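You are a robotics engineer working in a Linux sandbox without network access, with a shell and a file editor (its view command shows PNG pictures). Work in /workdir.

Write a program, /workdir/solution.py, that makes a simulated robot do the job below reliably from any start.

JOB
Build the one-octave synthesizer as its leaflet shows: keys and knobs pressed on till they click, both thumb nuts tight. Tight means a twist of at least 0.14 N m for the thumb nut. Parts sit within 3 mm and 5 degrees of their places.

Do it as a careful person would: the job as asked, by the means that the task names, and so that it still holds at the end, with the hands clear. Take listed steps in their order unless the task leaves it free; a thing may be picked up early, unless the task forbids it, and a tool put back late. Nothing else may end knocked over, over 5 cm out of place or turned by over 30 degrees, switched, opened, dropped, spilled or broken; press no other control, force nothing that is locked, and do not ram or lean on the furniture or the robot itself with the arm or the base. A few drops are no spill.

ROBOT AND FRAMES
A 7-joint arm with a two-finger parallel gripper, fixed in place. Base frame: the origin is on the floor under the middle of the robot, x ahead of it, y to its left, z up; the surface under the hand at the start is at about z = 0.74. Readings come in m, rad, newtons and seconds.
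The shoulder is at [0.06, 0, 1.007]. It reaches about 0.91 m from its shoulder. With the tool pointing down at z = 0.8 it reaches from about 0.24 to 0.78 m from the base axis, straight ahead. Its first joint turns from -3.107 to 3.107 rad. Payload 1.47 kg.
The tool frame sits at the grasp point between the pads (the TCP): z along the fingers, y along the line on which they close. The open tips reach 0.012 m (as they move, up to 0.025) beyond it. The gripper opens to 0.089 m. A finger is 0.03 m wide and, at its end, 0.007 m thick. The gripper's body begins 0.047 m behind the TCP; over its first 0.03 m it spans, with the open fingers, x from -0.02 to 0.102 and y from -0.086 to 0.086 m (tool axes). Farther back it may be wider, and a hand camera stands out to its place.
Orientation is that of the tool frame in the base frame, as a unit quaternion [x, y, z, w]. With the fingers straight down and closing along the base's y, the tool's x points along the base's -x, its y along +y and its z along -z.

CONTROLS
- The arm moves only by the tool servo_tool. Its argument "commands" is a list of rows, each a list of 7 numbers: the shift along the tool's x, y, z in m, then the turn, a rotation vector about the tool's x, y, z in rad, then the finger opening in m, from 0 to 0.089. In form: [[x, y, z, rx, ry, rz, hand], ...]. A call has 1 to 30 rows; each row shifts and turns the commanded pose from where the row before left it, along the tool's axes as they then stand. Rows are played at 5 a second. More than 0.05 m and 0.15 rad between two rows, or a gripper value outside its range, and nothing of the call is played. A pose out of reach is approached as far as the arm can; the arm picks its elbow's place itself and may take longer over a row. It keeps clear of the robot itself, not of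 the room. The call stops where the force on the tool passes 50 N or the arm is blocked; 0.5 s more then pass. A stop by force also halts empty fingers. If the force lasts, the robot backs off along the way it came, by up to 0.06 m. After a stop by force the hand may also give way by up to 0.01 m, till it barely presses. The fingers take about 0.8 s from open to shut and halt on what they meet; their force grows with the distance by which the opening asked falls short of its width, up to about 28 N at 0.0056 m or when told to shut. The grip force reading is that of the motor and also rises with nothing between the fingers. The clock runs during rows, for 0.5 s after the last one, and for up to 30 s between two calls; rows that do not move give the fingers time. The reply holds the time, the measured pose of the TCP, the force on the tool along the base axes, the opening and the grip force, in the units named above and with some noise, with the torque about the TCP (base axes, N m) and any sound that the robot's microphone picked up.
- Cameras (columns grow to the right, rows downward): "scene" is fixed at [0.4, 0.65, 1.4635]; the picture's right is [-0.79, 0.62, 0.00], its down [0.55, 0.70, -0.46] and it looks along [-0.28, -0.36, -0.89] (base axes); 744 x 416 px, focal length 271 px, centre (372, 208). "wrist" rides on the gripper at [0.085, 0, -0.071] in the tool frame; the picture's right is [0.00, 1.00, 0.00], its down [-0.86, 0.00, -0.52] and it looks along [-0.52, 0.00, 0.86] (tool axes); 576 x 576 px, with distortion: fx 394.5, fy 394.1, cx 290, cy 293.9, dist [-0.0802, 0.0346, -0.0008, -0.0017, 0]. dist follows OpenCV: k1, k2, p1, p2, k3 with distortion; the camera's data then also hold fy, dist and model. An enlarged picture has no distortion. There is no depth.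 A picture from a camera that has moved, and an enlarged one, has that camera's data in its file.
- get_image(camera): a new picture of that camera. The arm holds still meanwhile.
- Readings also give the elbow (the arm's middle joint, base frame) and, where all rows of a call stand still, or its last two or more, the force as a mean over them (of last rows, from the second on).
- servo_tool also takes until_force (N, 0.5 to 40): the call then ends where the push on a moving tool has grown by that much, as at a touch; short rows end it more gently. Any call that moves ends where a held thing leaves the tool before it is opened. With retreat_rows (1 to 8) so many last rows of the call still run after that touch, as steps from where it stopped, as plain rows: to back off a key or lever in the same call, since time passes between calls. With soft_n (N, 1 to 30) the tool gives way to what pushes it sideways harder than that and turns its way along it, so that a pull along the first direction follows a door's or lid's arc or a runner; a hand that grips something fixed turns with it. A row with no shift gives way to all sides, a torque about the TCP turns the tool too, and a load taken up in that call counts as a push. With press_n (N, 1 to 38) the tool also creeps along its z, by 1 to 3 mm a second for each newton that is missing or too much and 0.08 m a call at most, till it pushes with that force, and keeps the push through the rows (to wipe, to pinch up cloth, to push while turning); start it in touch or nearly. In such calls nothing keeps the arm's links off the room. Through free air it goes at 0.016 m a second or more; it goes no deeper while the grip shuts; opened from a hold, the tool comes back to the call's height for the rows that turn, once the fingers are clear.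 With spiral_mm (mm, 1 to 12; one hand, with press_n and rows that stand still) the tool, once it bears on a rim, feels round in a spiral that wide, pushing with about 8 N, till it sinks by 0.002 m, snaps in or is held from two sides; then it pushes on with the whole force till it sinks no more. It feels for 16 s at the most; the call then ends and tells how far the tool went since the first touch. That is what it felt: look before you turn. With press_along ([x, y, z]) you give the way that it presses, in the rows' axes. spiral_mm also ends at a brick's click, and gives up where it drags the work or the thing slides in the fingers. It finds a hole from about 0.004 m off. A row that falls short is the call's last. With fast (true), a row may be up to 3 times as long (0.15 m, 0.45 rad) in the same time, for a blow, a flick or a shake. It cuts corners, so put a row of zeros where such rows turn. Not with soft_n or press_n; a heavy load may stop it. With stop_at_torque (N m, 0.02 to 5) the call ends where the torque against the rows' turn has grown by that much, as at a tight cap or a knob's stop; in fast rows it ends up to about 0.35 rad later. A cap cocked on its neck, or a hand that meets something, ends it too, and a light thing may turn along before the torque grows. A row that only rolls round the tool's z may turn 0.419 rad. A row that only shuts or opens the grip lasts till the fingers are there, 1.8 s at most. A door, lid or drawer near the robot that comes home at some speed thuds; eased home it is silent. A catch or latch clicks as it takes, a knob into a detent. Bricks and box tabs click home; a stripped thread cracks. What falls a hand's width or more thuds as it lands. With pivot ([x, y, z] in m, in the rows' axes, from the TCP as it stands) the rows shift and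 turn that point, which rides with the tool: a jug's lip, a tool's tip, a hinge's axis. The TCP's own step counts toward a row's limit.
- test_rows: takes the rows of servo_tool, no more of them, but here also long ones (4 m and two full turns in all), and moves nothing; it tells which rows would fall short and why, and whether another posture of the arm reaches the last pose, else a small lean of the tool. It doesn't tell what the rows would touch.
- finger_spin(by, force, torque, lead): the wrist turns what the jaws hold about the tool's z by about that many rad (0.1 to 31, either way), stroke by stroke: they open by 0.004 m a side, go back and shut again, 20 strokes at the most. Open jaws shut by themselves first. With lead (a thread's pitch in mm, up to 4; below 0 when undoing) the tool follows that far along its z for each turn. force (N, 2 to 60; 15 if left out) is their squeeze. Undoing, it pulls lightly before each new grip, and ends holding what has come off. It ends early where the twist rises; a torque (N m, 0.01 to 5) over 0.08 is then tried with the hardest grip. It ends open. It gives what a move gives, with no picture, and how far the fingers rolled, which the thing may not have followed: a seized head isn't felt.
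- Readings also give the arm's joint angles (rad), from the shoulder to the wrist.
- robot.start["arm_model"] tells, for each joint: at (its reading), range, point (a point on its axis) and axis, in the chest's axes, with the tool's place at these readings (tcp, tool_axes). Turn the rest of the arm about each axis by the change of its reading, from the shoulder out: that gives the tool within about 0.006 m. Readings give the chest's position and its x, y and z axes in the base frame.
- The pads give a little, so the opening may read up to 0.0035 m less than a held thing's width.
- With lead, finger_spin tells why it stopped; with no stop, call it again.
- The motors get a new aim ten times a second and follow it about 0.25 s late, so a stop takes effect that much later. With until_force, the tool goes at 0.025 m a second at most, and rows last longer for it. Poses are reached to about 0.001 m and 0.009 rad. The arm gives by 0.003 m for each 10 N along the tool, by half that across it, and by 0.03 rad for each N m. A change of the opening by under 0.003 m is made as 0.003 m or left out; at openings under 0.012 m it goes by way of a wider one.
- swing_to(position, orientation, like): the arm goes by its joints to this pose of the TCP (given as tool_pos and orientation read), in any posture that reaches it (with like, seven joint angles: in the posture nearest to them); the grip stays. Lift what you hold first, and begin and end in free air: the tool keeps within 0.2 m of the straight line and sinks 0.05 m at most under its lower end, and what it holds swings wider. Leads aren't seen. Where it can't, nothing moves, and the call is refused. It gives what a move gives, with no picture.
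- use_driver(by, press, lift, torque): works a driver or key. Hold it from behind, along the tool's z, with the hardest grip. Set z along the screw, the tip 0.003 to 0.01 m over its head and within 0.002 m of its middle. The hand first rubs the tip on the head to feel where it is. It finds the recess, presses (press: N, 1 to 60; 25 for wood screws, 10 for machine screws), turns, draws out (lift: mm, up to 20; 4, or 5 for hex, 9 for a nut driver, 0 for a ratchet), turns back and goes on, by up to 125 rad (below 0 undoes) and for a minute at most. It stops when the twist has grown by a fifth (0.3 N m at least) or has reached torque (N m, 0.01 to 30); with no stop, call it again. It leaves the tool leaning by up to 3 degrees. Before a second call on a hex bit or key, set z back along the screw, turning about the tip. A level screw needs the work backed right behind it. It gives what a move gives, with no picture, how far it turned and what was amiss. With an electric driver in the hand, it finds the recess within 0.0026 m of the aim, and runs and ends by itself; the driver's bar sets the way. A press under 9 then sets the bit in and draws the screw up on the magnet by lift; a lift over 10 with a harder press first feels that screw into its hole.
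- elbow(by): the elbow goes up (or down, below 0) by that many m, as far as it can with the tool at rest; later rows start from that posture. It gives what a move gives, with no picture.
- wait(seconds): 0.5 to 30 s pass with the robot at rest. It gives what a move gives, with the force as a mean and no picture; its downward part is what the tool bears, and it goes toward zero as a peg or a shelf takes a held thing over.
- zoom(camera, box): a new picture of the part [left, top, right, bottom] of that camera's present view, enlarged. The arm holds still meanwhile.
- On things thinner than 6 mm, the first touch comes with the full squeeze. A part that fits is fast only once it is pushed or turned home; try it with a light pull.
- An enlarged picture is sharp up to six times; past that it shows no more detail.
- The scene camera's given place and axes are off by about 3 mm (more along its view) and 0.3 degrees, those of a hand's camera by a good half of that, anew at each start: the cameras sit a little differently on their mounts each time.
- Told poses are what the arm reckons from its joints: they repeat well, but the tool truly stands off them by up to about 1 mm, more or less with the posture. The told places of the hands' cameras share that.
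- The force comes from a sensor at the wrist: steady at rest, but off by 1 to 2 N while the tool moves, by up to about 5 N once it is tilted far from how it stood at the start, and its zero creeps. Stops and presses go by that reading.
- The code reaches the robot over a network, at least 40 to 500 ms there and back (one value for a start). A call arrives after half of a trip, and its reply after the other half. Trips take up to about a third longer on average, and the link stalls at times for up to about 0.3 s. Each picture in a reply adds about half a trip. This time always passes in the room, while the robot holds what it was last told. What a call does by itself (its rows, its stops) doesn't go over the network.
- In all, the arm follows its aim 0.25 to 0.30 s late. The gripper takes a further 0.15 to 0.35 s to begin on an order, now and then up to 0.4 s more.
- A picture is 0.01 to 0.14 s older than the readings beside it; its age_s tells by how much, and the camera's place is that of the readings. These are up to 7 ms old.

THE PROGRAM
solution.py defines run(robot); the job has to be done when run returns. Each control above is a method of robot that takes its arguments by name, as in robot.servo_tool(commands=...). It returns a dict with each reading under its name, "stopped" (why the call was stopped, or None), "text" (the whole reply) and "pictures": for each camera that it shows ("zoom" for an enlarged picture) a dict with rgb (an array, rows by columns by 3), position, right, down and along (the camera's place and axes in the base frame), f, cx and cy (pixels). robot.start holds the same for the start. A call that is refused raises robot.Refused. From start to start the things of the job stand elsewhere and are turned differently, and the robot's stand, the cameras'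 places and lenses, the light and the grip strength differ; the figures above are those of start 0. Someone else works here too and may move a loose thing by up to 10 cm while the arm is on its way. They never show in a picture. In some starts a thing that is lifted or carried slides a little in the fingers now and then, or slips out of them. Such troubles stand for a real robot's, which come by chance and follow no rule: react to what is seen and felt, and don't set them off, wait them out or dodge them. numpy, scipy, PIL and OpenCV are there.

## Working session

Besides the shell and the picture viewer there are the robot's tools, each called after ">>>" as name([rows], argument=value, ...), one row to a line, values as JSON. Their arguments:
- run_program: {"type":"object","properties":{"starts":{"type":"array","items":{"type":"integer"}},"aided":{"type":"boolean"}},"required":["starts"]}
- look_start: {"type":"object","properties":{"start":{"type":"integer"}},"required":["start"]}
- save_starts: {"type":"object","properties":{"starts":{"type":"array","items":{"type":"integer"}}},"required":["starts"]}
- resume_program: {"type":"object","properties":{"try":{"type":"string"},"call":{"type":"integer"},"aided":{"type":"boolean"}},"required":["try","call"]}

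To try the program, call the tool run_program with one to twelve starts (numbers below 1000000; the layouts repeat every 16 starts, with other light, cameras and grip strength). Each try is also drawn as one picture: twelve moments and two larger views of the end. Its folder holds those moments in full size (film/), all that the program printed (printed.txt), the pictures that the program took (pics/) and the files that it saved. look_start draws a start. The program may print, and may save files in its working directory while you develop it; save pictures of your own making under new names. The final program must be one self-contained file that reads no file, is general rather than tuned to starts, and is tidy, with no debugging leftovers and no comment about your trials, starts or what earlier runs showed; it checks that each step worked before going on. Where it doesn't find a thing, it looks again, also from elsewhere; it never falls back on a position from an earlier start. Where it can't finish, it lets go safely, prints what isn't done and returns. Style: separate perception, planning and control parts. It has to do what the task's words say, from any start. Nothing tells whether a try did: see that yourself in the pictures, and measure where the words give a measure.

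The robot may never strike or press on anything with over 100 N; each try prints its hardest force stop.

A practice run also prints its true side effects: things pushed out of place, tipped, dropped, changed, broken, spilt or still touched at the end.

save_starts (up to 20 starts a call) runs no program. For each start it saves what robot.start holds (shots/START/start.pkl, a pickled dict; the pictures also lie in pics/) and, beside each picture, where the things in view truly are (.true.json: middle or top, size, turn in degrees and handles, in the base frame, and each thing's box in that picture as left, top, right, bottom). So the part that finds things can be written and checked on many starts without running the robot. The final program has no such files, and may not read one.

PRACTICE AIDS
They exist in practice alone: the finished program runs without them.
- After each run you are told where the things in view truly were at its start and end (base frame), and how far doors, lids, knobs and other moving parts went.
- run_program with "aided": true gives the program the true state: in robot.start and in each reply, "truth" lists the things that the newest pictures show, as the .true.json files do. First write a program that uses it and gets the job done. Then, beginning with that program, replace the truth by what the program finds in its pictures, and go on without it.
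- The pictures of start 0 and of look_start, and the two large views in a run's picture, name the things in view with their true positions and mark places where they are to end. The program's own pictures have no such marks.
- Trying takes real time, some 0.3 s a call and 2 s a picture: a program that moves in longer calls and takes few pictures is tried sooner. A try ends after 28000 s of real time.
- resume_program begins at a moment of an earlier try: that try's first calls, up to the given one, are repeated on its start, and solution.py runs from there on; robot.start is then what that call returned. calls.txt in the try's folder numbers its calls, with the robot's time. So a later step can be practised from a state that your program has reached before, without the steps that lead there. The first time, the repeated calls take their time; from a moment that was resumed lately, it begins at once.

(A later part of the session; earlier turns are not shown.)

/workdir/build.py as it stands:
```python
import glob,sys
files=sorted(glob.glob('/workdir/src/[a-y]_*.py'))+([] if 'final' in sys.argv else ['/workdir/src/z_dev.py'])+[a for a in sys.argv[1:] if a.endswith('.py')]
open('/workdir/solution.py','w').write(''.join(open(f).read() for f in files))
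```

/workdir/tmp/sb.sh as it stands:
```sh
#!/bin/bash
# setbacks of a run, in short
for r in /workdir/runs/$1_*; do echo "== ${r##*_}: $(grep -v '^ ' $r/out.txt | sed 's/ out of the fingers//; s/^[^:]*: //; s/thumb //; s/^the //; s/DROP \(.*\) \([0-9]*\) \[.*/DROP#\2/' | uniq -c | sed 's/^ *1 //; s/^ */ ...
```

View /workdir/tmp/m.png

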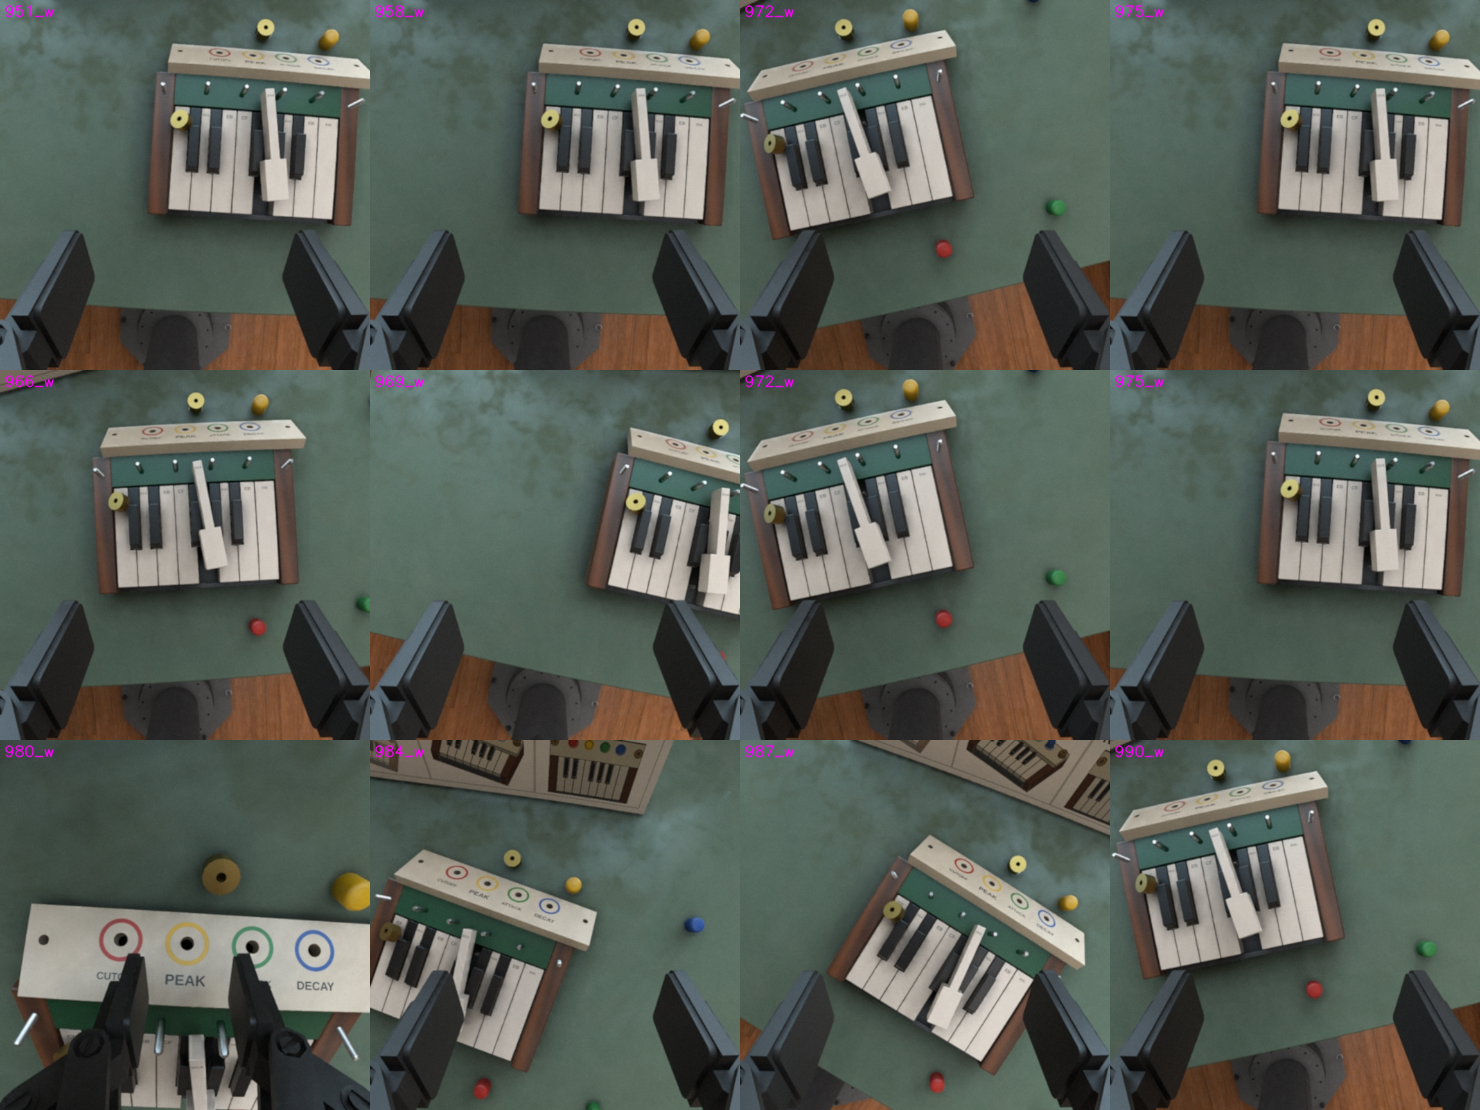

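```bash
cd /workdir
sed -i 's/^_P, _F, _MAX, _KINDS = .*/_P, _F, _MAX, _KINDS = 0.4, (0.65, 1.0), 10, None/' tmp/x_drop.py && python3 build.py tmp/x_drop.py
```

```text
(no output)
```

>>> run_program(starts=[55,57,58,59,60,61], aided=true)

```text
start 55: the program ran to its end; ended at 2274 s after 1349 calls; force stops 0; side effects: none; picture: runs/027_start55/film.png
truly, at the start (base frame, m): knob panel middle [0.708, 0.168, 0.746], turned -52.0 degrees; black piano key middle [0.663, 0.057, 0.746], turned -144.0 degrees; black piano key middle [0.755, -0.036, 0.746], turned 139.0 degrees; black piano key middle [0.585, 0.173, 0.746], turned 58.0 degrees; black piano key middle [0.612, -0.011, 0.746], turned -117.0 degrees; black piano key middle [0.884, 0.124, 0.746], turned 71.0 degrees; white cf piano key middle [0.125, 0.565, 0.749], turned 125.0 degrees; white dga piano key middle [0.145, 0.447, 0.749], turned -144.0 degrees; white eb piano key middle [0.235, 0.692, 0.749], turned 117.0 degrees; white cf piano key middle [0.208, 0.539, 0.749], turned -48.0 degrees; white dga piano key middle [0.374, 0.727, 0.749], turned -32.0 degrees; white dga piano key middle [0.503, 0.556, 0.749], turned -143.0 degrees; white eb piano key middle [0.346, 0.562, 0.749], turned -86.0 degrees; white end piano key middle [0.248, 0.483, 0.749], turned -24.0 degrees; thumb nut middle [0.377, 0.302, 0.747], turned 177.0 degrees; thumb nut middle [0.606, 0.463, 0.747], turned -178.0 degrees
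truly, at the end (base frame, m): knob panel middle [0.531, 0.404, 0.781], turned -45.0 degrees; black piano key middle [0.466, 0.405, 0.77], turned -45.0 degrees; black piano key middle [0.516, 0.355, 0.77], turned -45.0 degrees; black piano key middle [0.45, 0.422, 0.77], turned -45.0 degrees; black piano key middle [0.5, 0.372, 0.77], turned -45.0 degrees; black piano key middle [0.533, 0.339, 0.77], turned -45.0 degrees; white cf piano key middle [0.476, 0.365, 0.765], turned -45.0 degrees; white dga piano key middle [0.443, 0.398, 0.765], turned -45.0 degrees; white eb piano key middle [0.526, 0.315, 0.765], turned -45.0 degrees; white cf piano key middle [0.426, 0.415, 0.765], turned -45.0 degrees; white dga piano key middle [0.509, 0.332, 0.765], turned -45.0 degrees; white dga piano key middle [0.492, 0.348, 0.765], turned -45.0 degrees; white eb piano key middle [0.459, 0.382, 0.765], turned -45.0 degrees; white end piano key middle [0.542, 0.298, 0.765], turned -45.0 degrees; thumb nut middle [0.46, 0.483, 0.794], turned 163.0 degrees; thumb nut middle [0.611, 0.333, 0.794], turned 150.0 degrees
DROP thumb nut 998 [101.  36. 106.] | right thumb nut: the thumb nut slipped out of the fingers | DROP red knob 1087 [ -4. -25. 101.] | red knob: the red knob slipped out of the fingers | The synthesizer is built. | cpu 115.806930639

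start 57: the program ran to its end; ended at 2406 s after 1437 calls; force stops 0; side effects: none; picture: runs/027_start57/film.png
truly, at the start (base frame, m): knob panel middle [0.638, 0.093, 0.746], turned -44.0 degrees; black piano key middle [0.422, 0.079, 0.746], turned -129.0 degrees; black piano key middle [0.532, -0.013, 0.746], turned -88.0 degrees; black piano key middle [0.808, 0.266, 0.746], turned 93.0 degrees; black piano key middle [0.736, 0.197, 0.746], turned -55.0 degrees; black piano key middle [0.613, -0.075, 0.746], turned 59.0 degrees; white cf piano key middle [0.284, 0.474, 0.749], turned -43.0 degrees; white dga piano key middle [0.284, 0.182, 0.749], turned -130.0 degrees; white eb piano key middle [0.199, 0.305, 0.749], turned 75.0 degrees; white cf piano key middle [0.146, 0.443, 0.749], turned -39.0 degrees; white dga piano key middle [0.24, 0.615, 0.749], turned 112.0 degrees; white dga piano key middle [0.338, 0.44, 0.749], turned 127.0 degrees; white eb piano key middle [0.278, 0.542, 0.749], turned -46.0 degrees; white end piano key middle [0.095, 0.518, 0.749], turned -5.0 degrees; thumb nut middle [0.322, 0.241, 0.747], turned -95.0 degrees; thumb nut middle [0.408, 0.032, 0.747], turned -28.0 degrees
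truly, at the end (base frame, m): knob panel middle [0.461, 0.333, 0.781], turned -45.0 degrees; black piano key middle [0.379, 0.351, 0.77], turned -45.0 degrees; black piano key middle [0.396, 0.334, 0.77], turned -45.0 degrees; black piano key middle [0.462, 0.268, 0.77], turned -46.0 degrees; black piano key middle [0.445, 0.284, 0.77], turned -45.0 degrees; black piano key middle [0.429, 0.301, 0.77], turned -45.0 degrees; white cf piano key middle [0.405, 0.294, 0.765], turned -45.0 degrees; white dga piano key middle [0.422, 0.277, 0.765], turned -45.0 degrees; white eb piano key middle [0.389, 0.311, 0.765], turned -45.0 degrees; white cf piano key middle [0.355, 0.344, 0.765], turned -45.0 degrees; white dga piano key middle [0.438, 0.261, 0.765], turned -45.0 degrees; white dga piano key middle [0.372, 0.327, 0.765], turned -45.0 degrees; white eb piano key middle [0.455, 0.244, 0.765], turned -45.0 degrees; white end piano key middle [0.471, 0.227, 0.765], turned -45.0 degrees; thumb nut middle [0.54, 0.261, 0.794], turned 73.0 degrees; thumb nut middle [0.39, 0.412, 0.794], turned -16.0 degrees
red knob: the red knob was hemmed in | red knob: the red knob was hemmed in | DROP blue knob 1359 [ 82.  50. 108.] | blue knob: the blue knob slipped out of the fingers | The synthesizer is built. | cpu 250.10146982999998

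start 58: the program ran to its end; ended at 2576 s after 1562 calls; force stops 0; side effects: none; picture: runs/027_start58/film.png
truly, at the start (base frame, m): knob panel middle [0.659, 0.104, 0.746], turned 68.0 degrees; black piano key middle [0.471, 0.432, 0.746], turned 83.0 degrees; black piano key middle [0.691, -0.032, 0.746], turned 138.0 degrees; black piano key middle [0.791, -0.017, 0.746], turned 158.0 degrees; black piano key middle [0.736, -0.113, 0.746], turned 134.0 degrees; black piano key middle [0.555, -0.09, 0.746], turned 63.0 degrees; white cf piano key middle [0.357, 0.419, 0.749], turned -42.0 degrees; white dga piano key middle [0.253, 0.415, 0.749], turned -36.0 degrees; white eb piano key middle [0.242, 0.273, 0.749], turned 63.0 degrees; white cf piano key middle [0.287, 0.661, 0.749], turned -45.0 degrees; white dga piano key middle [0.406, 0.649, 0.749], turned -27.0 degrees; white dga piano key middle [0.227, 0.545, 0.749], turned 3.0 degrees; white eb piano key middle [0.142, 0.458, 0.749], turned -10.0 degrees; white end piano key middle [0.404, 0.524, 0.749], turned -135.0 degrees; thumb nut middle [0.337, 0.19, 0.747], turned -58.0 degrees; thumb nut middle [0.5, 0.006, 0.747], turned -88.0 degrees
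truly, at the end (base frame, m): knob panel middle [0.496, 0.297, 0.781], turned -45.0 degrees; black piano key middle [0.497, 0.232, 0.77], turned -45.0 degrees; black piano key middle [0.431, 0.299, 0.77], turned -45.0 degrees; black piano key middle [0.464, 0.266, 0.77], turned -45.0 degrees; black piano key middle [0.48, 0.249, 0.77], turned -45.0 degrees; black piano key middle [0.414, 0.315, 0.77], turned -45.0 degrees; white cf piano key middle [0.39, 0.308, 0.765], turned -45.0 degrees; white dga piano key middle [0.407, 0.292, 0.765], turned -45.0 degrees; white eb piano key middle [0.423, 0.275, 0.765], turned -45.0 degrees; white cf piano key middle [0.44, 0.258, 0.765], turned -45.0 degrees; white dga piano key middle [0.473, 0.225, 0.765], turned -45.0 degrees; white dga piano key middle [0.457, 0.242, 0.765], turned -45.0 degrees; white eb piano key middle [0.49, 0.209, 0.765], turned -45.0 degrees; white end piano key middle [0.507, 0.192, 0.765], turned -45.0 degrees; thumb nut middle [0.575, 0.226, 0.794], turned 15.0 degrees; thumb nut middle [0.424, 0.377, 0.794], turned -69.0 degrees
red knob: the red knob slipped out of the fingers | DROP green knob 1399 [ 34.  18. 106.] | green knob: the green knob slipped out of the fingers | green knob: the green knob was hemmed in | The synthesizer is built. | cpu 153.65033238200002

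start 59: the program ran to its end; ended at 2989 s after 1448 calls; force stops 0; side effects: none; picture: runs/027_start59/film.png
truly, at the start (base frame, m): knob panel middle [0.634, 0.075, 0.746], turned 131.0 degrees; black piano key middle [0.407, 0.104, 0.746], turned 159.0 degrees; black piano key middle [0.508, 0.111, 0.746], turned -126.0 degrees; black piano key middle [0.605, 0.21, 0.746], turned 75.0 degrees; black piano key middle [0.821, 0.125, 0.746], turned 105.0 degrees; black piano key middle [0.692, 0.13, 0.746], turned -142.0 degrees; white cf piano key middle [0.307, 0.483, 0.749], turned -41.0 degrees; white dga piano key middle [0.19, 0.439, 0.749], turned -47.0 degrees; white eb piano key middle [0.289, 0.221, 0.749], turned -163.0 degrees; white cf piano key middle [0.111, 0.476, 0.749], turned 105.0 degrees; white dga piano key middle [0.219, 0.643, 0.749], turned 90.0 degrees; white dga piano key middle [0.351, 0.452, 0.749], turned -37.0 degrees; white eb piano key middle [0.287, 0.564, 0.749], turned 164.0 degrees; white end piano key middle [0.193, 0.381, 0.749], turned -45.0 degrees; thumb nut middle [0.105, 0.359, 0.747], turned 75.0 degrees; thumb nut middle [0.279, 0.393, 0.747], turned 120.0 degrees
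truly, at the end (base frame, m): knob panel middle [0.46, 0.332, 0.781], turned -45.0 degrees; black piano key middle [0.379, 0.351, 0.77], turned -45.0 degrees; black piano key middle [0.395, 0.334, 0.77], turned -45.0 degrees; black piano key middle [0.445, 0.284, 0.77], turned -45.0 degrees; black piano key middle [0.462, 0.267, 0.77], turned -45.0 degrees; black piano key middle [0.429, 0.301, 0.77], turned -45.0 degrees; white cf piano key middle [0.355, 0.343, 0.765], turned -45.0 degrees; white dga piano key middle [0.438, 0.26, 0.765], turned -45.0 degrees; white eb piano key middle [0.388, 0.31, 0.765], turned -45.0 degrees; white cf piano key middle [0.405, 0.294, 0.765], turned -45.0 degrees; white dga piano key middle [0.422, 0.277, 0.765], turned -45.0 degrees; white dga piano key middle [0.372, 0.327, 0.765], turned -45.0 degrees; white eb piano key middle [0.455, 0.244, 0.765], turned -45.0 degrees; white end piano key middle [0.471, 0.227, 0.765], turned -45.0 degrees; thumb nut middle [0.389, 0.412, 0.794], turned 15.0 degrees; thumb nut middle [0.54, 0.261, 0.794], turned 39.0 degrees
red knob: there is no free way | red knob: there is no free way | DROP blue knob 1389 [ 94.  66. 105.] | blue knob: the blue knob slipped out of the fingers | The synthesizer is built. | cpu 169.157736162

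start 60: the program ran to its end; ended at 2646 s after 1605 calls; force stops 0; side effects: none; picture: runs/027_start60/film.png
truly, at the start (base frame, m): knob panel middle [0.489, -0.28, 0.746], turned -99.0 degrees; black piano key middle [0.3, -0.135, 0.754], turned -89.0 degrees; black piano key middle [0.313, -0.054, 0.746], turned 136.0 degrees; black piano key middle [0.364, -0.352, 0.746], turned -96.0 degrees; black piano key middle [0.688, -0.303, 0.746], turned -78.0 degrees; black piano key middle [0.312, -0.455, 0.746], turned -168.0 degrees; white cf piano key middle [0.376, 0.335, 0.749], turned -177.0 degrees; white dga piano key middle [0.306, 0.108, 0.749], turned 20.0 degrees; white eb piano key middle [0.356, 0.227, 0.749], turned -111.0 degrees; white cf piano key middle [0.499, 0.317, 0.749], turned -55.0 degrees; white dga piano key middle [0.47, 0.413, 0.749], turned -118.0 degrees; white dga piano key middle [0.497, 0.192, 0.749], turned -79.0 degrees; white eb piano key middle [0.683, 0.351, 0.749], turned 0.0 degrees; white end piano key middle [0.273, 0.344, 0.749], turned 2.0 degrees; thumb nut middle [0.355, -0.27, 0.747], turned 164.0 degrees; thumb nut middle [0.59, -0.14, 0.747], turned -14.0 degrees
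truly, at the end (base frame, m): knob panel middle [0.51, 0.009, 0.781], turned -90.0 degrees; black piano key middle [0.467, 0.08, 0.77], turned -90.0 degrees; black piano key middle [0.466, -0.014, 0.77], turned -91.0 degrees; black piano key middle [0.466, 0.057, 0.77], turned -91.0 degrees; black piano key middle [0.466, -0.037, 0.77], turned -90.0 degrees; black piano key middle [0.466, 0.01, 0.77], turned -91.0 degrees; white cf piano key middle [0.445, 0.092, 0.765], turned -90.0 degrees; white dga piano key middle [0.445, 0.068, 0.765], turned -91.0 degrees; white eb piano key middle [0.445, 0.045, 0.765], turned -91.0 degrees; white cf piano key middle [0.444, 0.021, 0.765], turned -90.0 degrees; white dga piano key middle [0.444, -0.026, 0.765], turned -90.0 degrees; white dga piano key middle [0.444, -0.002, 0.765], turned -91.0 degrees; white eb piano key middle [0.444, -0.049, 0.765], turned -90.0 degrees; white end piano key middle [0.444, -0.073, 0.765], turned -91.0 degrees; thumb nut middle [0.516, -0.097, 0.794], turned 164.0 degrees; thumb nut middle [0.518, 0.116, 0.794], turned -117.0 degrees
DROP yellow knob 1416 [ 52.  68. 109.] | yellow knob: the yellow knob slipped out of the fingers | DROP green knob 1487 [ 87.  -6. 110.] | green knob: the green knob slipped out of the fingers | The synthesizer is built. | cpu 229.927733063

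start 61: the program ran to its end; ended at 2026 s after 1256 calls; force stops 0; side effects: none; picture: runs/027_start61/film.png
truly, at the start (base frame, m): knob panel middle [0.772, 0.148, 0.746], turned -145.0 degrees; black piano key middle [0.552, 0.259, 0.746], turned -35.0 degrees; black piano key middle [0.375, 0.207, 0.746], turned -61.0 degrees; black piano key middle [0.655, 0.328, 0.746], turned 55.0 degrees; black piano key middle [0.257, 0.32, 0.746], turned -60.0 degrees; black piano key middle [0.63, 0.225, 0.746], turned 173.0 degrees; white cf piano key middle [0.045, 0.496, 0.749], turned 47.0 degrees; white dga piano key middle [0.127, 0.537, 0.749], turned -45.0 degrees; white eb piano key middle [0.103, 0.659, 0.749], turned 143.0 degrees; white cf piano key middle [0.107, 0.575, 0.749], turned -44.0 degrees; white dga piano key middle [0.2, 0.676, 0.749], turned -38.0 degrees; white dga piano key middle [0.343, 0.585, 0.749], turned 132.0 degrees; white eb piano key middle [0.268, 0.676, 0.749], turned -46.0 degrees; white end piano key middle [0.212, 0.546, 0.749], turned -39.0 degrees; thumb nut middle [0.182, 0.409, 0.747], turned 23.0 degrees; thumb nut middle [0.539, 0.326, 0.747], turned 111.0 degrees
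truly, at the end (base frame, m): knob panel middle [0.426, 0.438, 0.781], turned -45.0 degrees; black piano key middle [0.394, 0.407, 0.77], turned -45.0 degrees; black piano key middle [0.361, 0.44, 0.77], turned -45.0 degrees; black piano key middle [0.427, 0.374, 0.77], turned -45.0 degrees; black piano key middle [0.344, 0.457, 0.77], turned -46.0 degrees; black piano key middle [0.41, 0.39, 0.77], turned -45.0 degrees; white cf piano key middle [0.37, 0.4, 0.765], turned -45.0 degrees; white dga piano key middle [0.387, 0.383, 0.765], turned -45.0 degrees; white eb piano key middle [0.42, 0.35, 0.765], turned -45.0 degrees; white cf piano key middle [0.32, 0.45, 0.765], turned -45.0 degrees; white dga piano key middle [0.403, 0.367, 0.765], turned -46.0 degrees; white dga piano key middle [0.337, 0.433, 0.765], turned -45.0 degrees; white eb piano key middle [0.353, 0.417, 0.765], turned -45.0 degrees; white end piano key middle [0.436, 0.333, 0.765], turned -45.0 degrees; thumb nut middle [0.505, 0.367, 0.794], turned -25.0 degrees; thumb nut middle [0.355, 0.518, 0.794], turned 152.0 degrees
white key 8 (C): the END key slipped out of the fingers | DROP panel 868 [ 42.  34. 106.] | panel: the panel slipped out of the fingers | green knob: the green knob slipped out of the fingers | The synthesizer is built. | cpu 114.21069628
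```

```bash
cd /workdir && cp -r src bak/src_027 && tmp/sb.sh 027 | sed 's/DROP#[0-9]*|[a-zA-Z ]* slipped|/D|/g'; grep -n -A12 "DROP red knob" runs/027_start59/out.txt | cut -c1-150 | head -60
```

```text
== start55: D|D|D|D|D|The synthesizer is built.|cpu 115.806930639|
== start57: D|there is no free way|black key isn't where it was seen|D|D|D|D|2 red knob was hemmed in|D|The synthesizer is built.|cpu 250.10146982999998|
== start58: D|D|D|D|there is no free way|D|D|D|green knob was hemmed in|The synthesizer is built.|cpu 153.65033238200002|
== start59: D|DROP#268|2 black key slipped|D|D|D|D|2 nut slipped|3 there is no free way|D|The synthesizer is built.|cpu 169.157736162|
== start60: D|fingers didn't get the CF key|D|D|D|D|fingers didn't get the panel|nut isn't where it was seen|D|D|D|D|The synthesizer is built.|cpu 229.927733063|
== start61: D|D|D|D|green knob slipped|The synthesizer is built.|cpu 114.21069628|
```

```bash
cd /workdir && grep -n -B3 -A3 "no free way" runs/027_start5[789]/out.txt | grep -v "recover\|take_stock\|_follow" | sed 's/runs.027_start//; s/out.txt//' | cut -c1-170; echo; grep -n -B9 -A7 "hemmed" runs/027_start57/out.txt | grep -v "recover\|take_stock\|_follow\|stock" | cut -c1-150; grep -n -B5 -A7 "hemmed" runs/027_start58/out.txt | grep -v "recover\|take_stock\|_follow\|stock" | cut -c1-150
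```

```text
57/-78-  put_down #249
57/-79-      #253 servo_tool t391.2 z43.0 F[-0.2, -0.4, 1.1] w0.012 stopped in row 8: the force on the tool chang 
57/-80-  pick #256 <black key [491.9  83.7 775.9] up[ 0. -1.  0.] y-101.9> <w12.0 o28 c1.30 k0>
57/:81:black key 3: there is no free way
57/-83-  pick #257 <black key [491.9  83.7 775.9] up[ 0. -1.  0.] y-101.9> <w12.0 o28 c2.00 k0>
57/-84-    fit #262 inspect black key s0.35 mm[-6.6 -4.1  0. ] deg[-0.  -0.  -0.7]
--
58/-319-    fit #964 see_gripped END key s0.87 mm[-0.   0.6  0. ] deg[-0.  -0.  -0.3]
58/-320-  put_down #965
58/-321-  pick #971 <END key [334.6 453.5 797.5] up[ 0.  1. -0.] y-23.6> <w22.5 o38 c1.00 k0>
58/:322:white key 8 (C): there is no free way
58/-324-  pick #972 <END key [334.6 453.5 797.5] up[ 0.  1. -0.] y-23.6> <w22.5 o38 c3.00 k0>
58/-325-    fit #977 inspect END key s0.83 mm[0.  0.2 0. ] deg[ 0. -0. -0.]
--
59/-403-      #1217 finger_spin t2567.8 z78.4 F[-0.7, 0.1, 0.3] w0.0312 the twist at the wrist rose to the torque ask 
59/-404-      #1222 servo_tool t2578.3 z86.7 F[-1.0, -0.1, 0.8] w0.0 stopped in row 11: the force on the tool chan 
59/-405-  pick #1231 <red knob [695.  329.1 749.1] up[0. 0. 1.] y90.0> <w19.2 o35 c0.00 k0>
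59/:406:red knob: there is no free way
59/-408-  pick #1232 <red knob [695.  329.1 749.1] up[0. 0. 1.] y90.0> <w19.2 o35 c0.00 k0>
59/:409:red knob: there is no free way
59/-411-  pick #1232 <red knob [695.  329.1 749.1] up[0. 0. 1.] y90.0> <w19.2 o35 c0.00 k0>
59/:412:red knob: there is no free way
59/-414-  pick #1232 <red knob [695.  329.1 749.1] up[0. 0. 1.] y90.0> <w19.2 o28 c2.30 k0>
59/-415-    fit #1236 inspect red knob s1.00 mm[-1.5  0.2  0. ] deg[0. 0. 0.]

364-DROP red knob 1126 [-34.  49. 106.]
365-red knob: the red knob slipped out of the fingers
369-    search [0.76, 0.76, 0.75, 0.75] <red knob [482.8 371.2 751. ] up[0.01 0.27 0.96] y-168.0>
371-  slide_free #1142 <red knob [482.8 371.2 751. ] up[0.01 0.27 0.96] y-168.0> <w0.0 o0 c0.50 k0>
372-    fit #1146 inspect red knob s0.95 mm[1.4 0.8 0.1] deg[-1.6 -3.6  0.5]
373:red knob: the red knob was hemmed in
377-    search [0.74, 0.74, 0.74, 0.73] <red knob [483.3 370.2 749.1] up[-0. -0.  1.] y-150.4>
379-  slide_free #1163 <red knob [482.9 370.5 749.1] up[0. 0. 1.] y90.0> <w0.0 o0 c0.50 k0>
380-    fit #1167 inspect red knob s1.00 mm[-0.7 -0.8  0. ] deg[0. 0. 0.]
381-      #1170 servo_tool t2013.3 z42.1 F[0.1, -0.4, 0.5] w0.0 stopped in row 10: the force on the tool chan 
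382-      #1171 servo_tool t2014.8 z41.9 F[0.0, 0.5, 0.8] w0.0 stopped in row 5: the force on the tool chang 
383:red knob: the red knob was hemmed in
387-    search [0.94, 0.93, 0.92, 0.92] <red knob [493.3 370.3 749.1] up[0. 0. 1.] y-155.5>
389-  pick #1185 <yellow knob [489.6 401.1 749.1] up[0. 0. 1.] y90.0> <w19.2 o35 c2.30 k0>
390-    fit #1190 inspect yellow knob s1.00 mm[-0.7 -2.1  0. ] deg[0. 0. 0.]
469-  slide_free #1415 <green knob [512.3 215.6 784.5] up[0.57 0.82 0.04] y131.0> <w0.0 o0 c0.00 k0>
470-    fit #1419 inspect green knob s0.74 mm[-0.1 -0.4 -0.9] deg[-1.2  1.4  1.7]
471-      #1422 servo_tool t2378.8 z76.8 F[-0.6, 0.8, -0.2] w0.0 stopped in row 10: the force on the tool chan 
472-      #1423 servo_tool t2380.9 z79.0 F[-0.1, 0.6, -0.1] w0.0 stopped in row 8: the force on the tool chang 
473:green knob: the green knob was hemmed in
477-    search [0.68, 0.68, 0.68, 0.68] <green knob [516.7 214.1 784.3] up[ 0.34  0.94 -0.01] y134.6>
479-  pick #1437 <green knob [516.7 214.1 784.3] up[ 0.34  0.94 -0.01] y134.6> <w19.1 o24 c2.60 k0>
480-    fit #1441 inspect green knob s0.89 mm[-0.8 -1.  -0.7] deg[-0.2  0.4  1.3]
```

```bash
cd /workdir && sed -n 1,189p src/a_geometry.py; sed -n 113,230p src/c_view.py
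```

```text
"""Builds the one-octave synthesizer from the parts that lie on the table.

The file has five parts: geometry, the kit, perception, planning and control; the job itself comes last.
Poses are 4 x 4 matrices in the base frame. Lengths are in metres, except in the drawings of shapes (mm).
"""
import re
from collections import Counter
from contextlib import suppress
from dataclasses import dataclass, replace
from functools import cache, cached_property
from itertools import product

import cv2
import numpy as np
from scipy import ndimage
from scipy.optimize import least_squares
from scipy.spatial.transform import Rotation

# ======================================================================================================
# Geometry
# ======================================================================================================

MM = 0.001
DEG = np.pi / 180
TABLE_Z = 0.7402
TABLE_SIZE = 1.0, 0.68
UP = np.array([0.0, 0.0, 1.0])


def shift(x=0.0, y=0.0, z=0.0):
    pose = np.eye(4)
    pose[:3, 3] = x, y, z
    return pose


def turn(x=0.0, y=0.0, z=0.0):
    """The pose that turns by the rotation vector (x, y, z)."""
    pose = np.eye(4)
    pose[:3, :3] = cv2.Rodrigues(np.array([x, y, z], float))[0]
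    return pose


def nudge(twist):
    return shift(*twist[:3]) @ turn(*twist[3:])


def inverse(pose):
    result = np.eye(4)
    result[:3, :3] = pose[:3, :3].T
    result[:3, 3] = -pose[:3, 3] @ pose[:3, :3]
    return result


def trued(pose):
    """The pose without the rounding errors that pile up in a rotation matrix."""
    return shift(*pose[:3, 3]) @ turn(*Rotation.from_matrix(pose[:3, :3]).as_rotvec())


def transform(pose, points):
    return np.asarray(points) @ pose[:3, :3].T + pose[:3, 3]


def difference(start, end):
    """The shift and the rotation vector that lead from one pose to another, in the axes of the first."""
    step = inverse(start) @ end
    return np.r_[step[:3, 3], Rotation.from_matrix(step[:3, :3]).as_rotvec()]


def gap(start, end):
    """The distance and the angle between two poses."""
    twist = difference(start, end)
    return np.linalg.norm(twist[:3]), np.linalg.norm(twist[3:])


def heading(vector):
    return np.arctan2(vector[1], vector[0])


def wrap(angle):
    return (angle + np.pi) % (2 * np.pi) - np.pi


def unit(vectors):
    return vectors / (np.linalg.norm(vectors, axis=-1, keepdims=True) + 1e-12)


def upending(axis):
    """The least turn that makes an axis point up."""
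    return turn(*Rotation.align_vectors([UP], [axis])[0].as_rotvec())


def hand_down(yaw, pitch=0.0, roll=0.0):
    """The tool pointing down with its camera side along `yaw`; a pitch above zero raises the camera."""
    return turn(z=yaw) @ turn(x=np.pi + roll) @ turn(y=pitch)


class Solid:
    """A convex body between a lower and an upper outline, both counter-clockwise seen from above.

    Its upright edges may be `rounded` and its top edges `domed`; such edges only show where they are its outline.
    """

    def __init__(self, lower, upper, z0, z1, rounded=False, domed=False):
        n = len(lower)
        low, high = np.c_[lower, np.full(n, z0)] * MM, np.c_[upper, np.full(n, z1)] * MM
        sides = unit(np.cross(np.roll(low, -1, 0) - low, high - low))
        self.drawing = lower, upper, z0, z1, rounded, domed
        self.corners = np.vstack([low, high])
        self.normals = np.vstack([sides, -UP, UP])
        self.offsets = np.r_[(sides * low).sum(1), -z0 * MM, z1 * MM]
        self.edges = []
        for i in range(n):
            j = (i + 1) % n
            self.edges += [(low[i], low[j], sides[i], -UP, False), (high[i], high[j], sides[i], UP, domed),
                           (low[j], high[j], sides[i], sides[j], rounded)]

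    def moved(self, x, y, z):
        lower, upper, z0, z1, *finish = self.drawing
        return Solid(lower + (x, y), upper + (x, y), z0 + z, z1 + z, *finish)

    def distance(self, points):
        """How far the points are outside the farthest face; negative inside."""
        return (points @ self.normals.T - self.offsets).max(-1)

    def hides(self, points, eye):
        """Tells for each point whether its line of sight passes through the solid."""
        outside = points @ self.normals.T - self.offsets + 0.1 * MM
        rate = (eye - points) @ self.normals.T
        crossing = -outside / np.where(np.abs(rate) < 1e-12, 1e-12, rate)
        enter = np.where(rate < 0, crossing, 0).max(1)
        leave = np.where(rate >= 0, crossing, 1).min(1)
        return np.maximum(enter, 0) < leave


def rectangle(x0, x1, y0, y1):
    return np.array([[x0, y0], [x1, y0], [x1, y1], [x0, y1]], float)


def box(x0, x1, y0, y1, z0, z1):
    return Solid(rectangle(x0, x1, y0, y1), rectangle(x0, x1, y0, y1), z0, z1)


def cylinder(x, y, radius, z0, z1, top_radius=None):
    angles = np.linspace(0, 2 * np.pi, 24 if radius > 3 else 12, endpoint=False)
    circle = np.c_[np.cos(angles), np.sin(angles)]
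    return Solid([x, y] + radius * circle, [x, y] + (top_radius or radius) * circle, z0, z1, True, bool(top_radius))


class Shape:
    """Solids, and circles drawn on them, with points along all edges that a camera can see."""

    def __init__(self, solids, circles=(), spacing=2.0):
        self.solids, self.circles = solids, circles
        self.corners = np.vstack([solid.corners for solid in solids])
        self.low, self.high = self.corners.min(0), self.corners.max(0)
        self.centre = (self.low + self.high) / 2
        samples = []
        for solid in solids:
            own = np.vstack([self._sample(*edge, spacing * MM) for edge in solid.edges])
            for other in solids:
                if other is not solid:
                    own = own[other.distance(own[:, :3]) > 0.01 * MM]
            samples.append(own)
        for x, y, z, radius in circles:
            rim = cylinder(x, y, radius, z - 1, z).edges[1::3] if z else cylinder(x, y, radius, 0, 1).edges[::3]
            for start, end, _, normal, _ in rim:
                samples.append(self._sample(start, end, normal, normal, False, spacing * MM))
        samples = np.vstack(samples)
        self.points, self.tangents, self.face_a, self.face_b = np.split(samples[:, :12], 4, axis=1)
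        self.rounded = samples[:, 12] > 0

    def contains(self, points):
        return np.min([solid.distance(points) for solid in self.solids], axis=0) < 0.2 * MM

    @cached_property
    def bulk(self):
        """Points that fill the shape evenly."""
        counts = np.int32((self.high - self.low) / (2 * MM)) + 2
        points = np.stack(np.meshgrid(*map(np.linspace, self.low, self.high, counts)), -1).reshape(-1, 3)
        return points[self.contains(points)]

    @staticmethod
    def _sample(start, end, face_a, face_b, rounded, spacing):
        count = max(1, round(np.linalg.norm(end - start) / spacing))
        points = start + np.outer((np.arange(count) + 0.5) / count, end - start)
        return np.c_[points, np.tile(np.r_[unit(end - start), face_a, face_b, rounded], (count, 1))]


@dataclass(eq=False)

class Edges:
    """The edges of a thing that a view should show, each with the picture's contrast across it."""

    def __init__(self, view, thing, others, span):
        shape = thing.shape
        sight = unit(transform(inverse(thing.pose), view.eye) - shape.points)
        facing_a, facing_b = (sight * shape.face_a).sum(1), (sight * shape.face_b).sum(1)
        outline = facing_a * facing_b < 0
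        index = np.nonzero(outline | ((facing_a > 0) & ~shape.rounded))[0]
        points = transform(thing.pose, shape.points[index])
        pixels = view.project(points)
        seen = view.shows(points, 4)
        seen[seen] = view.clear[tuple(np.int32(pixels[seen]).T[::-1])]
        for blocker in (thing, *others):
            seen[seen] = ~blocker.hides(points[seen], view.eye)
        index = index[seen]
        self.own, self.points, self.pixels = shape.points[index], points[seen], pixels[seen]
        self.outline = outline[index] | ((shape.face_a * shape.face_b).sum(1)[index] > 0.999)
        along = unit(view.project(transform(thing.pose, self.own + 0.1 * MM * shape.tangents[index])) - self.pixels)
        self.across = along[:, ::-1] * (-1, 1)
        self.rate = np.stack([((view.project(self.points + 0.1 * MM * axis) - self.pixels) * self.across).sum(1)
                              for axis in np.eye(3)], 1) / (0.1 * MM)
        self.offsets = np.arange(-span, span + 0.25, 0.5)
        self.contrast = self._contrast(view, along) if len(index) else np.zeros((0, len(self.offsets)))

    def _contrast(self, view, along):
        steps = np.r_[self.offsets[0] - 0.5, self.offsets, self.offsets[-1] + 0.5]
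        line = self.pixels[:, None] + steps[:, None] * self.across[:, None]
        colours = np.mean([cv2.remap(view.smooth, np.float32(line + side * along[:, None]), None, cv2.INTER_LINEAR,
                                     borderMode=cv2.BORDER_REPLICATE) for side in (-1.5, 0, 1.5)], axis=0)
        return np.linalg.norm(colours[:, 2:] - colours[:, :-2], axis=2)

    def sensitivity(self, frame):
        """By how many pixels each edge moves for a shift along, or a turn about, each axis of the frame."""
        axes = frame[:3, :3]
        return np.c_[self.rate @ axes, np.cross(self.points - frame[:3, 3], self.rate) @ axes]

    def ridges(self):
        """The strength, 0 to 1, of the contrast wherever it peaks."""
        peaks = self.contrast >= ndimage.maximum_filter1d(self.contrast, 5, axis=1)
        peaks[:, [0, -1]] = False
        return peaks * self.contrast ** 2 / (self.contrast ** 2 + 5.0 ** 2)

    def nearest(self, tolerance):
        """The offset and the strength of the best contrast peak near each edge."""
        ridges = self.ridges()
        merit = ridges * np.sqrt(self.contrast) * np.exp(-0.5 * (self.offsets / tolerance) ** 2)
        rows, best = np.arange(len(merit)), np.clip(merit.argmax(1), 1, len(self.offsets) - 2)
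        left, top, right = (self.contrast[rows, best + i] for i in (-1, 0, 1))
        between = np.clip(0.5 * (left - right) / np.minimum(left - 2 * top + right, -1e-6), -1, 1)
        offset = self.offsets[best] + 0.5 * between
        return offset, ridges[rows, best] / (1 + (offset / tolerance) ** 2) ** 2


@dataclass
class Fit:
    thing: Thing
    support: float  # the share of its edges that the picture confirms


def best_twist(view, thing, frame, reach, others):
    """Searches the whole reach for the twist that puts most edges on contrast."""
    leverage = Edges(view, thing, others, 1).sensitivity(frame)
    if len(leverage) < 6:
        return np.zeros(6)
    extent = np.percentile(np.abs(leverage), 90, axis=0) * reach
    edges = Edges(view, thing, others, int(min(np.linalg.norm(extent) + 4, 120)))
    step = 1.5
    while np.prod(2 * (counts := np.int32(extent / step + 0.5)) + 1.0) > 25000:
        step *= 1.1
    grid = np.stack(np.meshgrid(*[np.arange(-n, n + 1) / max(n, 1) for n in counts]), -1).reshape(-1, 6)
    blur = max(1.2, 0.6 * step)
    some = slice(None, None, 1 + len(leverage) // 200)
    merit = np.minimum(1, 5 * blur * ndimage.gaussian_filter1d(edges.ridges()[some], 2 * blur, axis=1))
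    merit *= np.where(edges.outline[some], 1, 0.5)[:, None]
    columns = np.float32(grid * reach) @ np.float32(2 * leverage[some].T) + len(edges.offsets) / 2
    columns = np.clip(np.int32(columns), 0, len(edges.offsets) - 1)
    score = merit[np.arange(len(merit)), columns].mean(1) - 0.02 * (grid ** 2).sum(1)
    return grid[score.argmax()] * reach


def refine(views, thing, frame, reach, others=(), twist=np.zeros(6)):
    """Draws the thing on to the nearest edges in all the views, starting from a twist along and about the frame's axes."""
    def moved():
        return thing.at(trued(frame @ nudge(twist) @ inverse(frame) @ thing.pose))

    for tolerance in (3.0, 2.0, 1.2, 1.2):
        found = [edges for view in views if (edges := Edges(view, moved(), others, 6)).outline.sum() >= 6]
        if not found:
            return Fit(thing, 0.0)
        offset, weight = np.hstack([edges.nearest(tolerance) for edges in found])
        rates = np.vstack([edges.sensitivity(shift(*frame[:3, :3] @ twist[:3]) @ frame) for edges in found]) * reach
        trust = weight * min(1, 100 * len(found) / len(weight))
        share = np.divide(twist, reach, out=np.zeros(6), where=reach > 0)
        twist = twist + reach * np.linalg.solve(rates.T @ (rates * trust[:, None]) + 4 * np.eye(6),
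                                                rates.T @ (trust * offset) - 4 * share)
    return Fit(moved(), float(np.mean(weight > 0.2)))


def fit(view, thing, frame, reach, others=()):
    """Moves the thing on to its edges in the picture, by about `reach` at most along and about the frame's axes."""
    reach = np.asarray(reach, float)
    return refine([view], thing, frame, reach, others, best_twist(view, thing, frame, reach, others))


def turns_unseen(thing):
    """Tells whether the thing looks the same however it is turned on the table."""
    return thing.kind in ROUND and abs(thing.pose[2, 2]) > 0.9


def fit_on_table(view, thing, distance, angle, others=()):
    angle = 0 if turns_unseen(thing) else angle
    return fit(view, thing, shift(*thing.centre), [distance, distance, 0, 0, 0, angle], others)
```

```bash
cd /workdir && awk 'length>120{print FILENAME":"FNR": "length}' src/[a-y]_*.py; python3 -m pyflakes --version; python3 - <<'E'
import re,glob,ast
src=''.join(open(f).read() for f in sorted(glob.glob('/workdir/src/[a-y]_*.py')))
t=ast.parse(src); names=set()
for n in ast.walk(t):
    if isinstance(n,(ast.FunctionDef,ast.ClassDef)): names.add(n.name)
    if isinstance(n,ast.Name) and isinstance(n.ctx,ast.Store): names.add(n.id)
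    if isinstance(n,ast.Attribute) and isinstance(n.ctx,ast.Store): names.add(n.attr)
    if isinstance(n,ast.alias): names.add(n.asname or n.name)
print([n for n in names if len(re.findall(r'\b'+re.escape(n)+r'\b',src))<2])
for f in ast.walk(t):
    if isinstance(f,ast.FunctionDef):
        st={n.id for n in ast.walk(f) if isinstance(n,ast.Name) and isinstance(n.ctx,ast.Store)}|{a.arg for a in f.args.args}
        ld={n.id for n in ast.walk(f) if isinstance(n,ast.Name) and isinstance(n.ctx,ast.Load)}
        u=st-ld-{'_','self'}
        if u: print(f.name,u)
E
```

```text
src/c_view.py:96: 121
src/c_view.py:196: 123
src/d_find.py:308: 123
src/d_find.py:340: 122
src/d_find.py:345: 122
src/e_plan.py:242: 121
src/e_plan.py:352: 123
src/e_plan.py:365: 122
src/e_plan.py:440: 140
src/f_control.py:6: 122
src/f_control.py:77: 122
src/f_control.py:122: 124
src/g_job.py:42: 122
src/g_job.py:82: 123
src/g_job.py:96: 126
src/g_job.py:204: 121
[]
python3.13: No module named pyflakes
```

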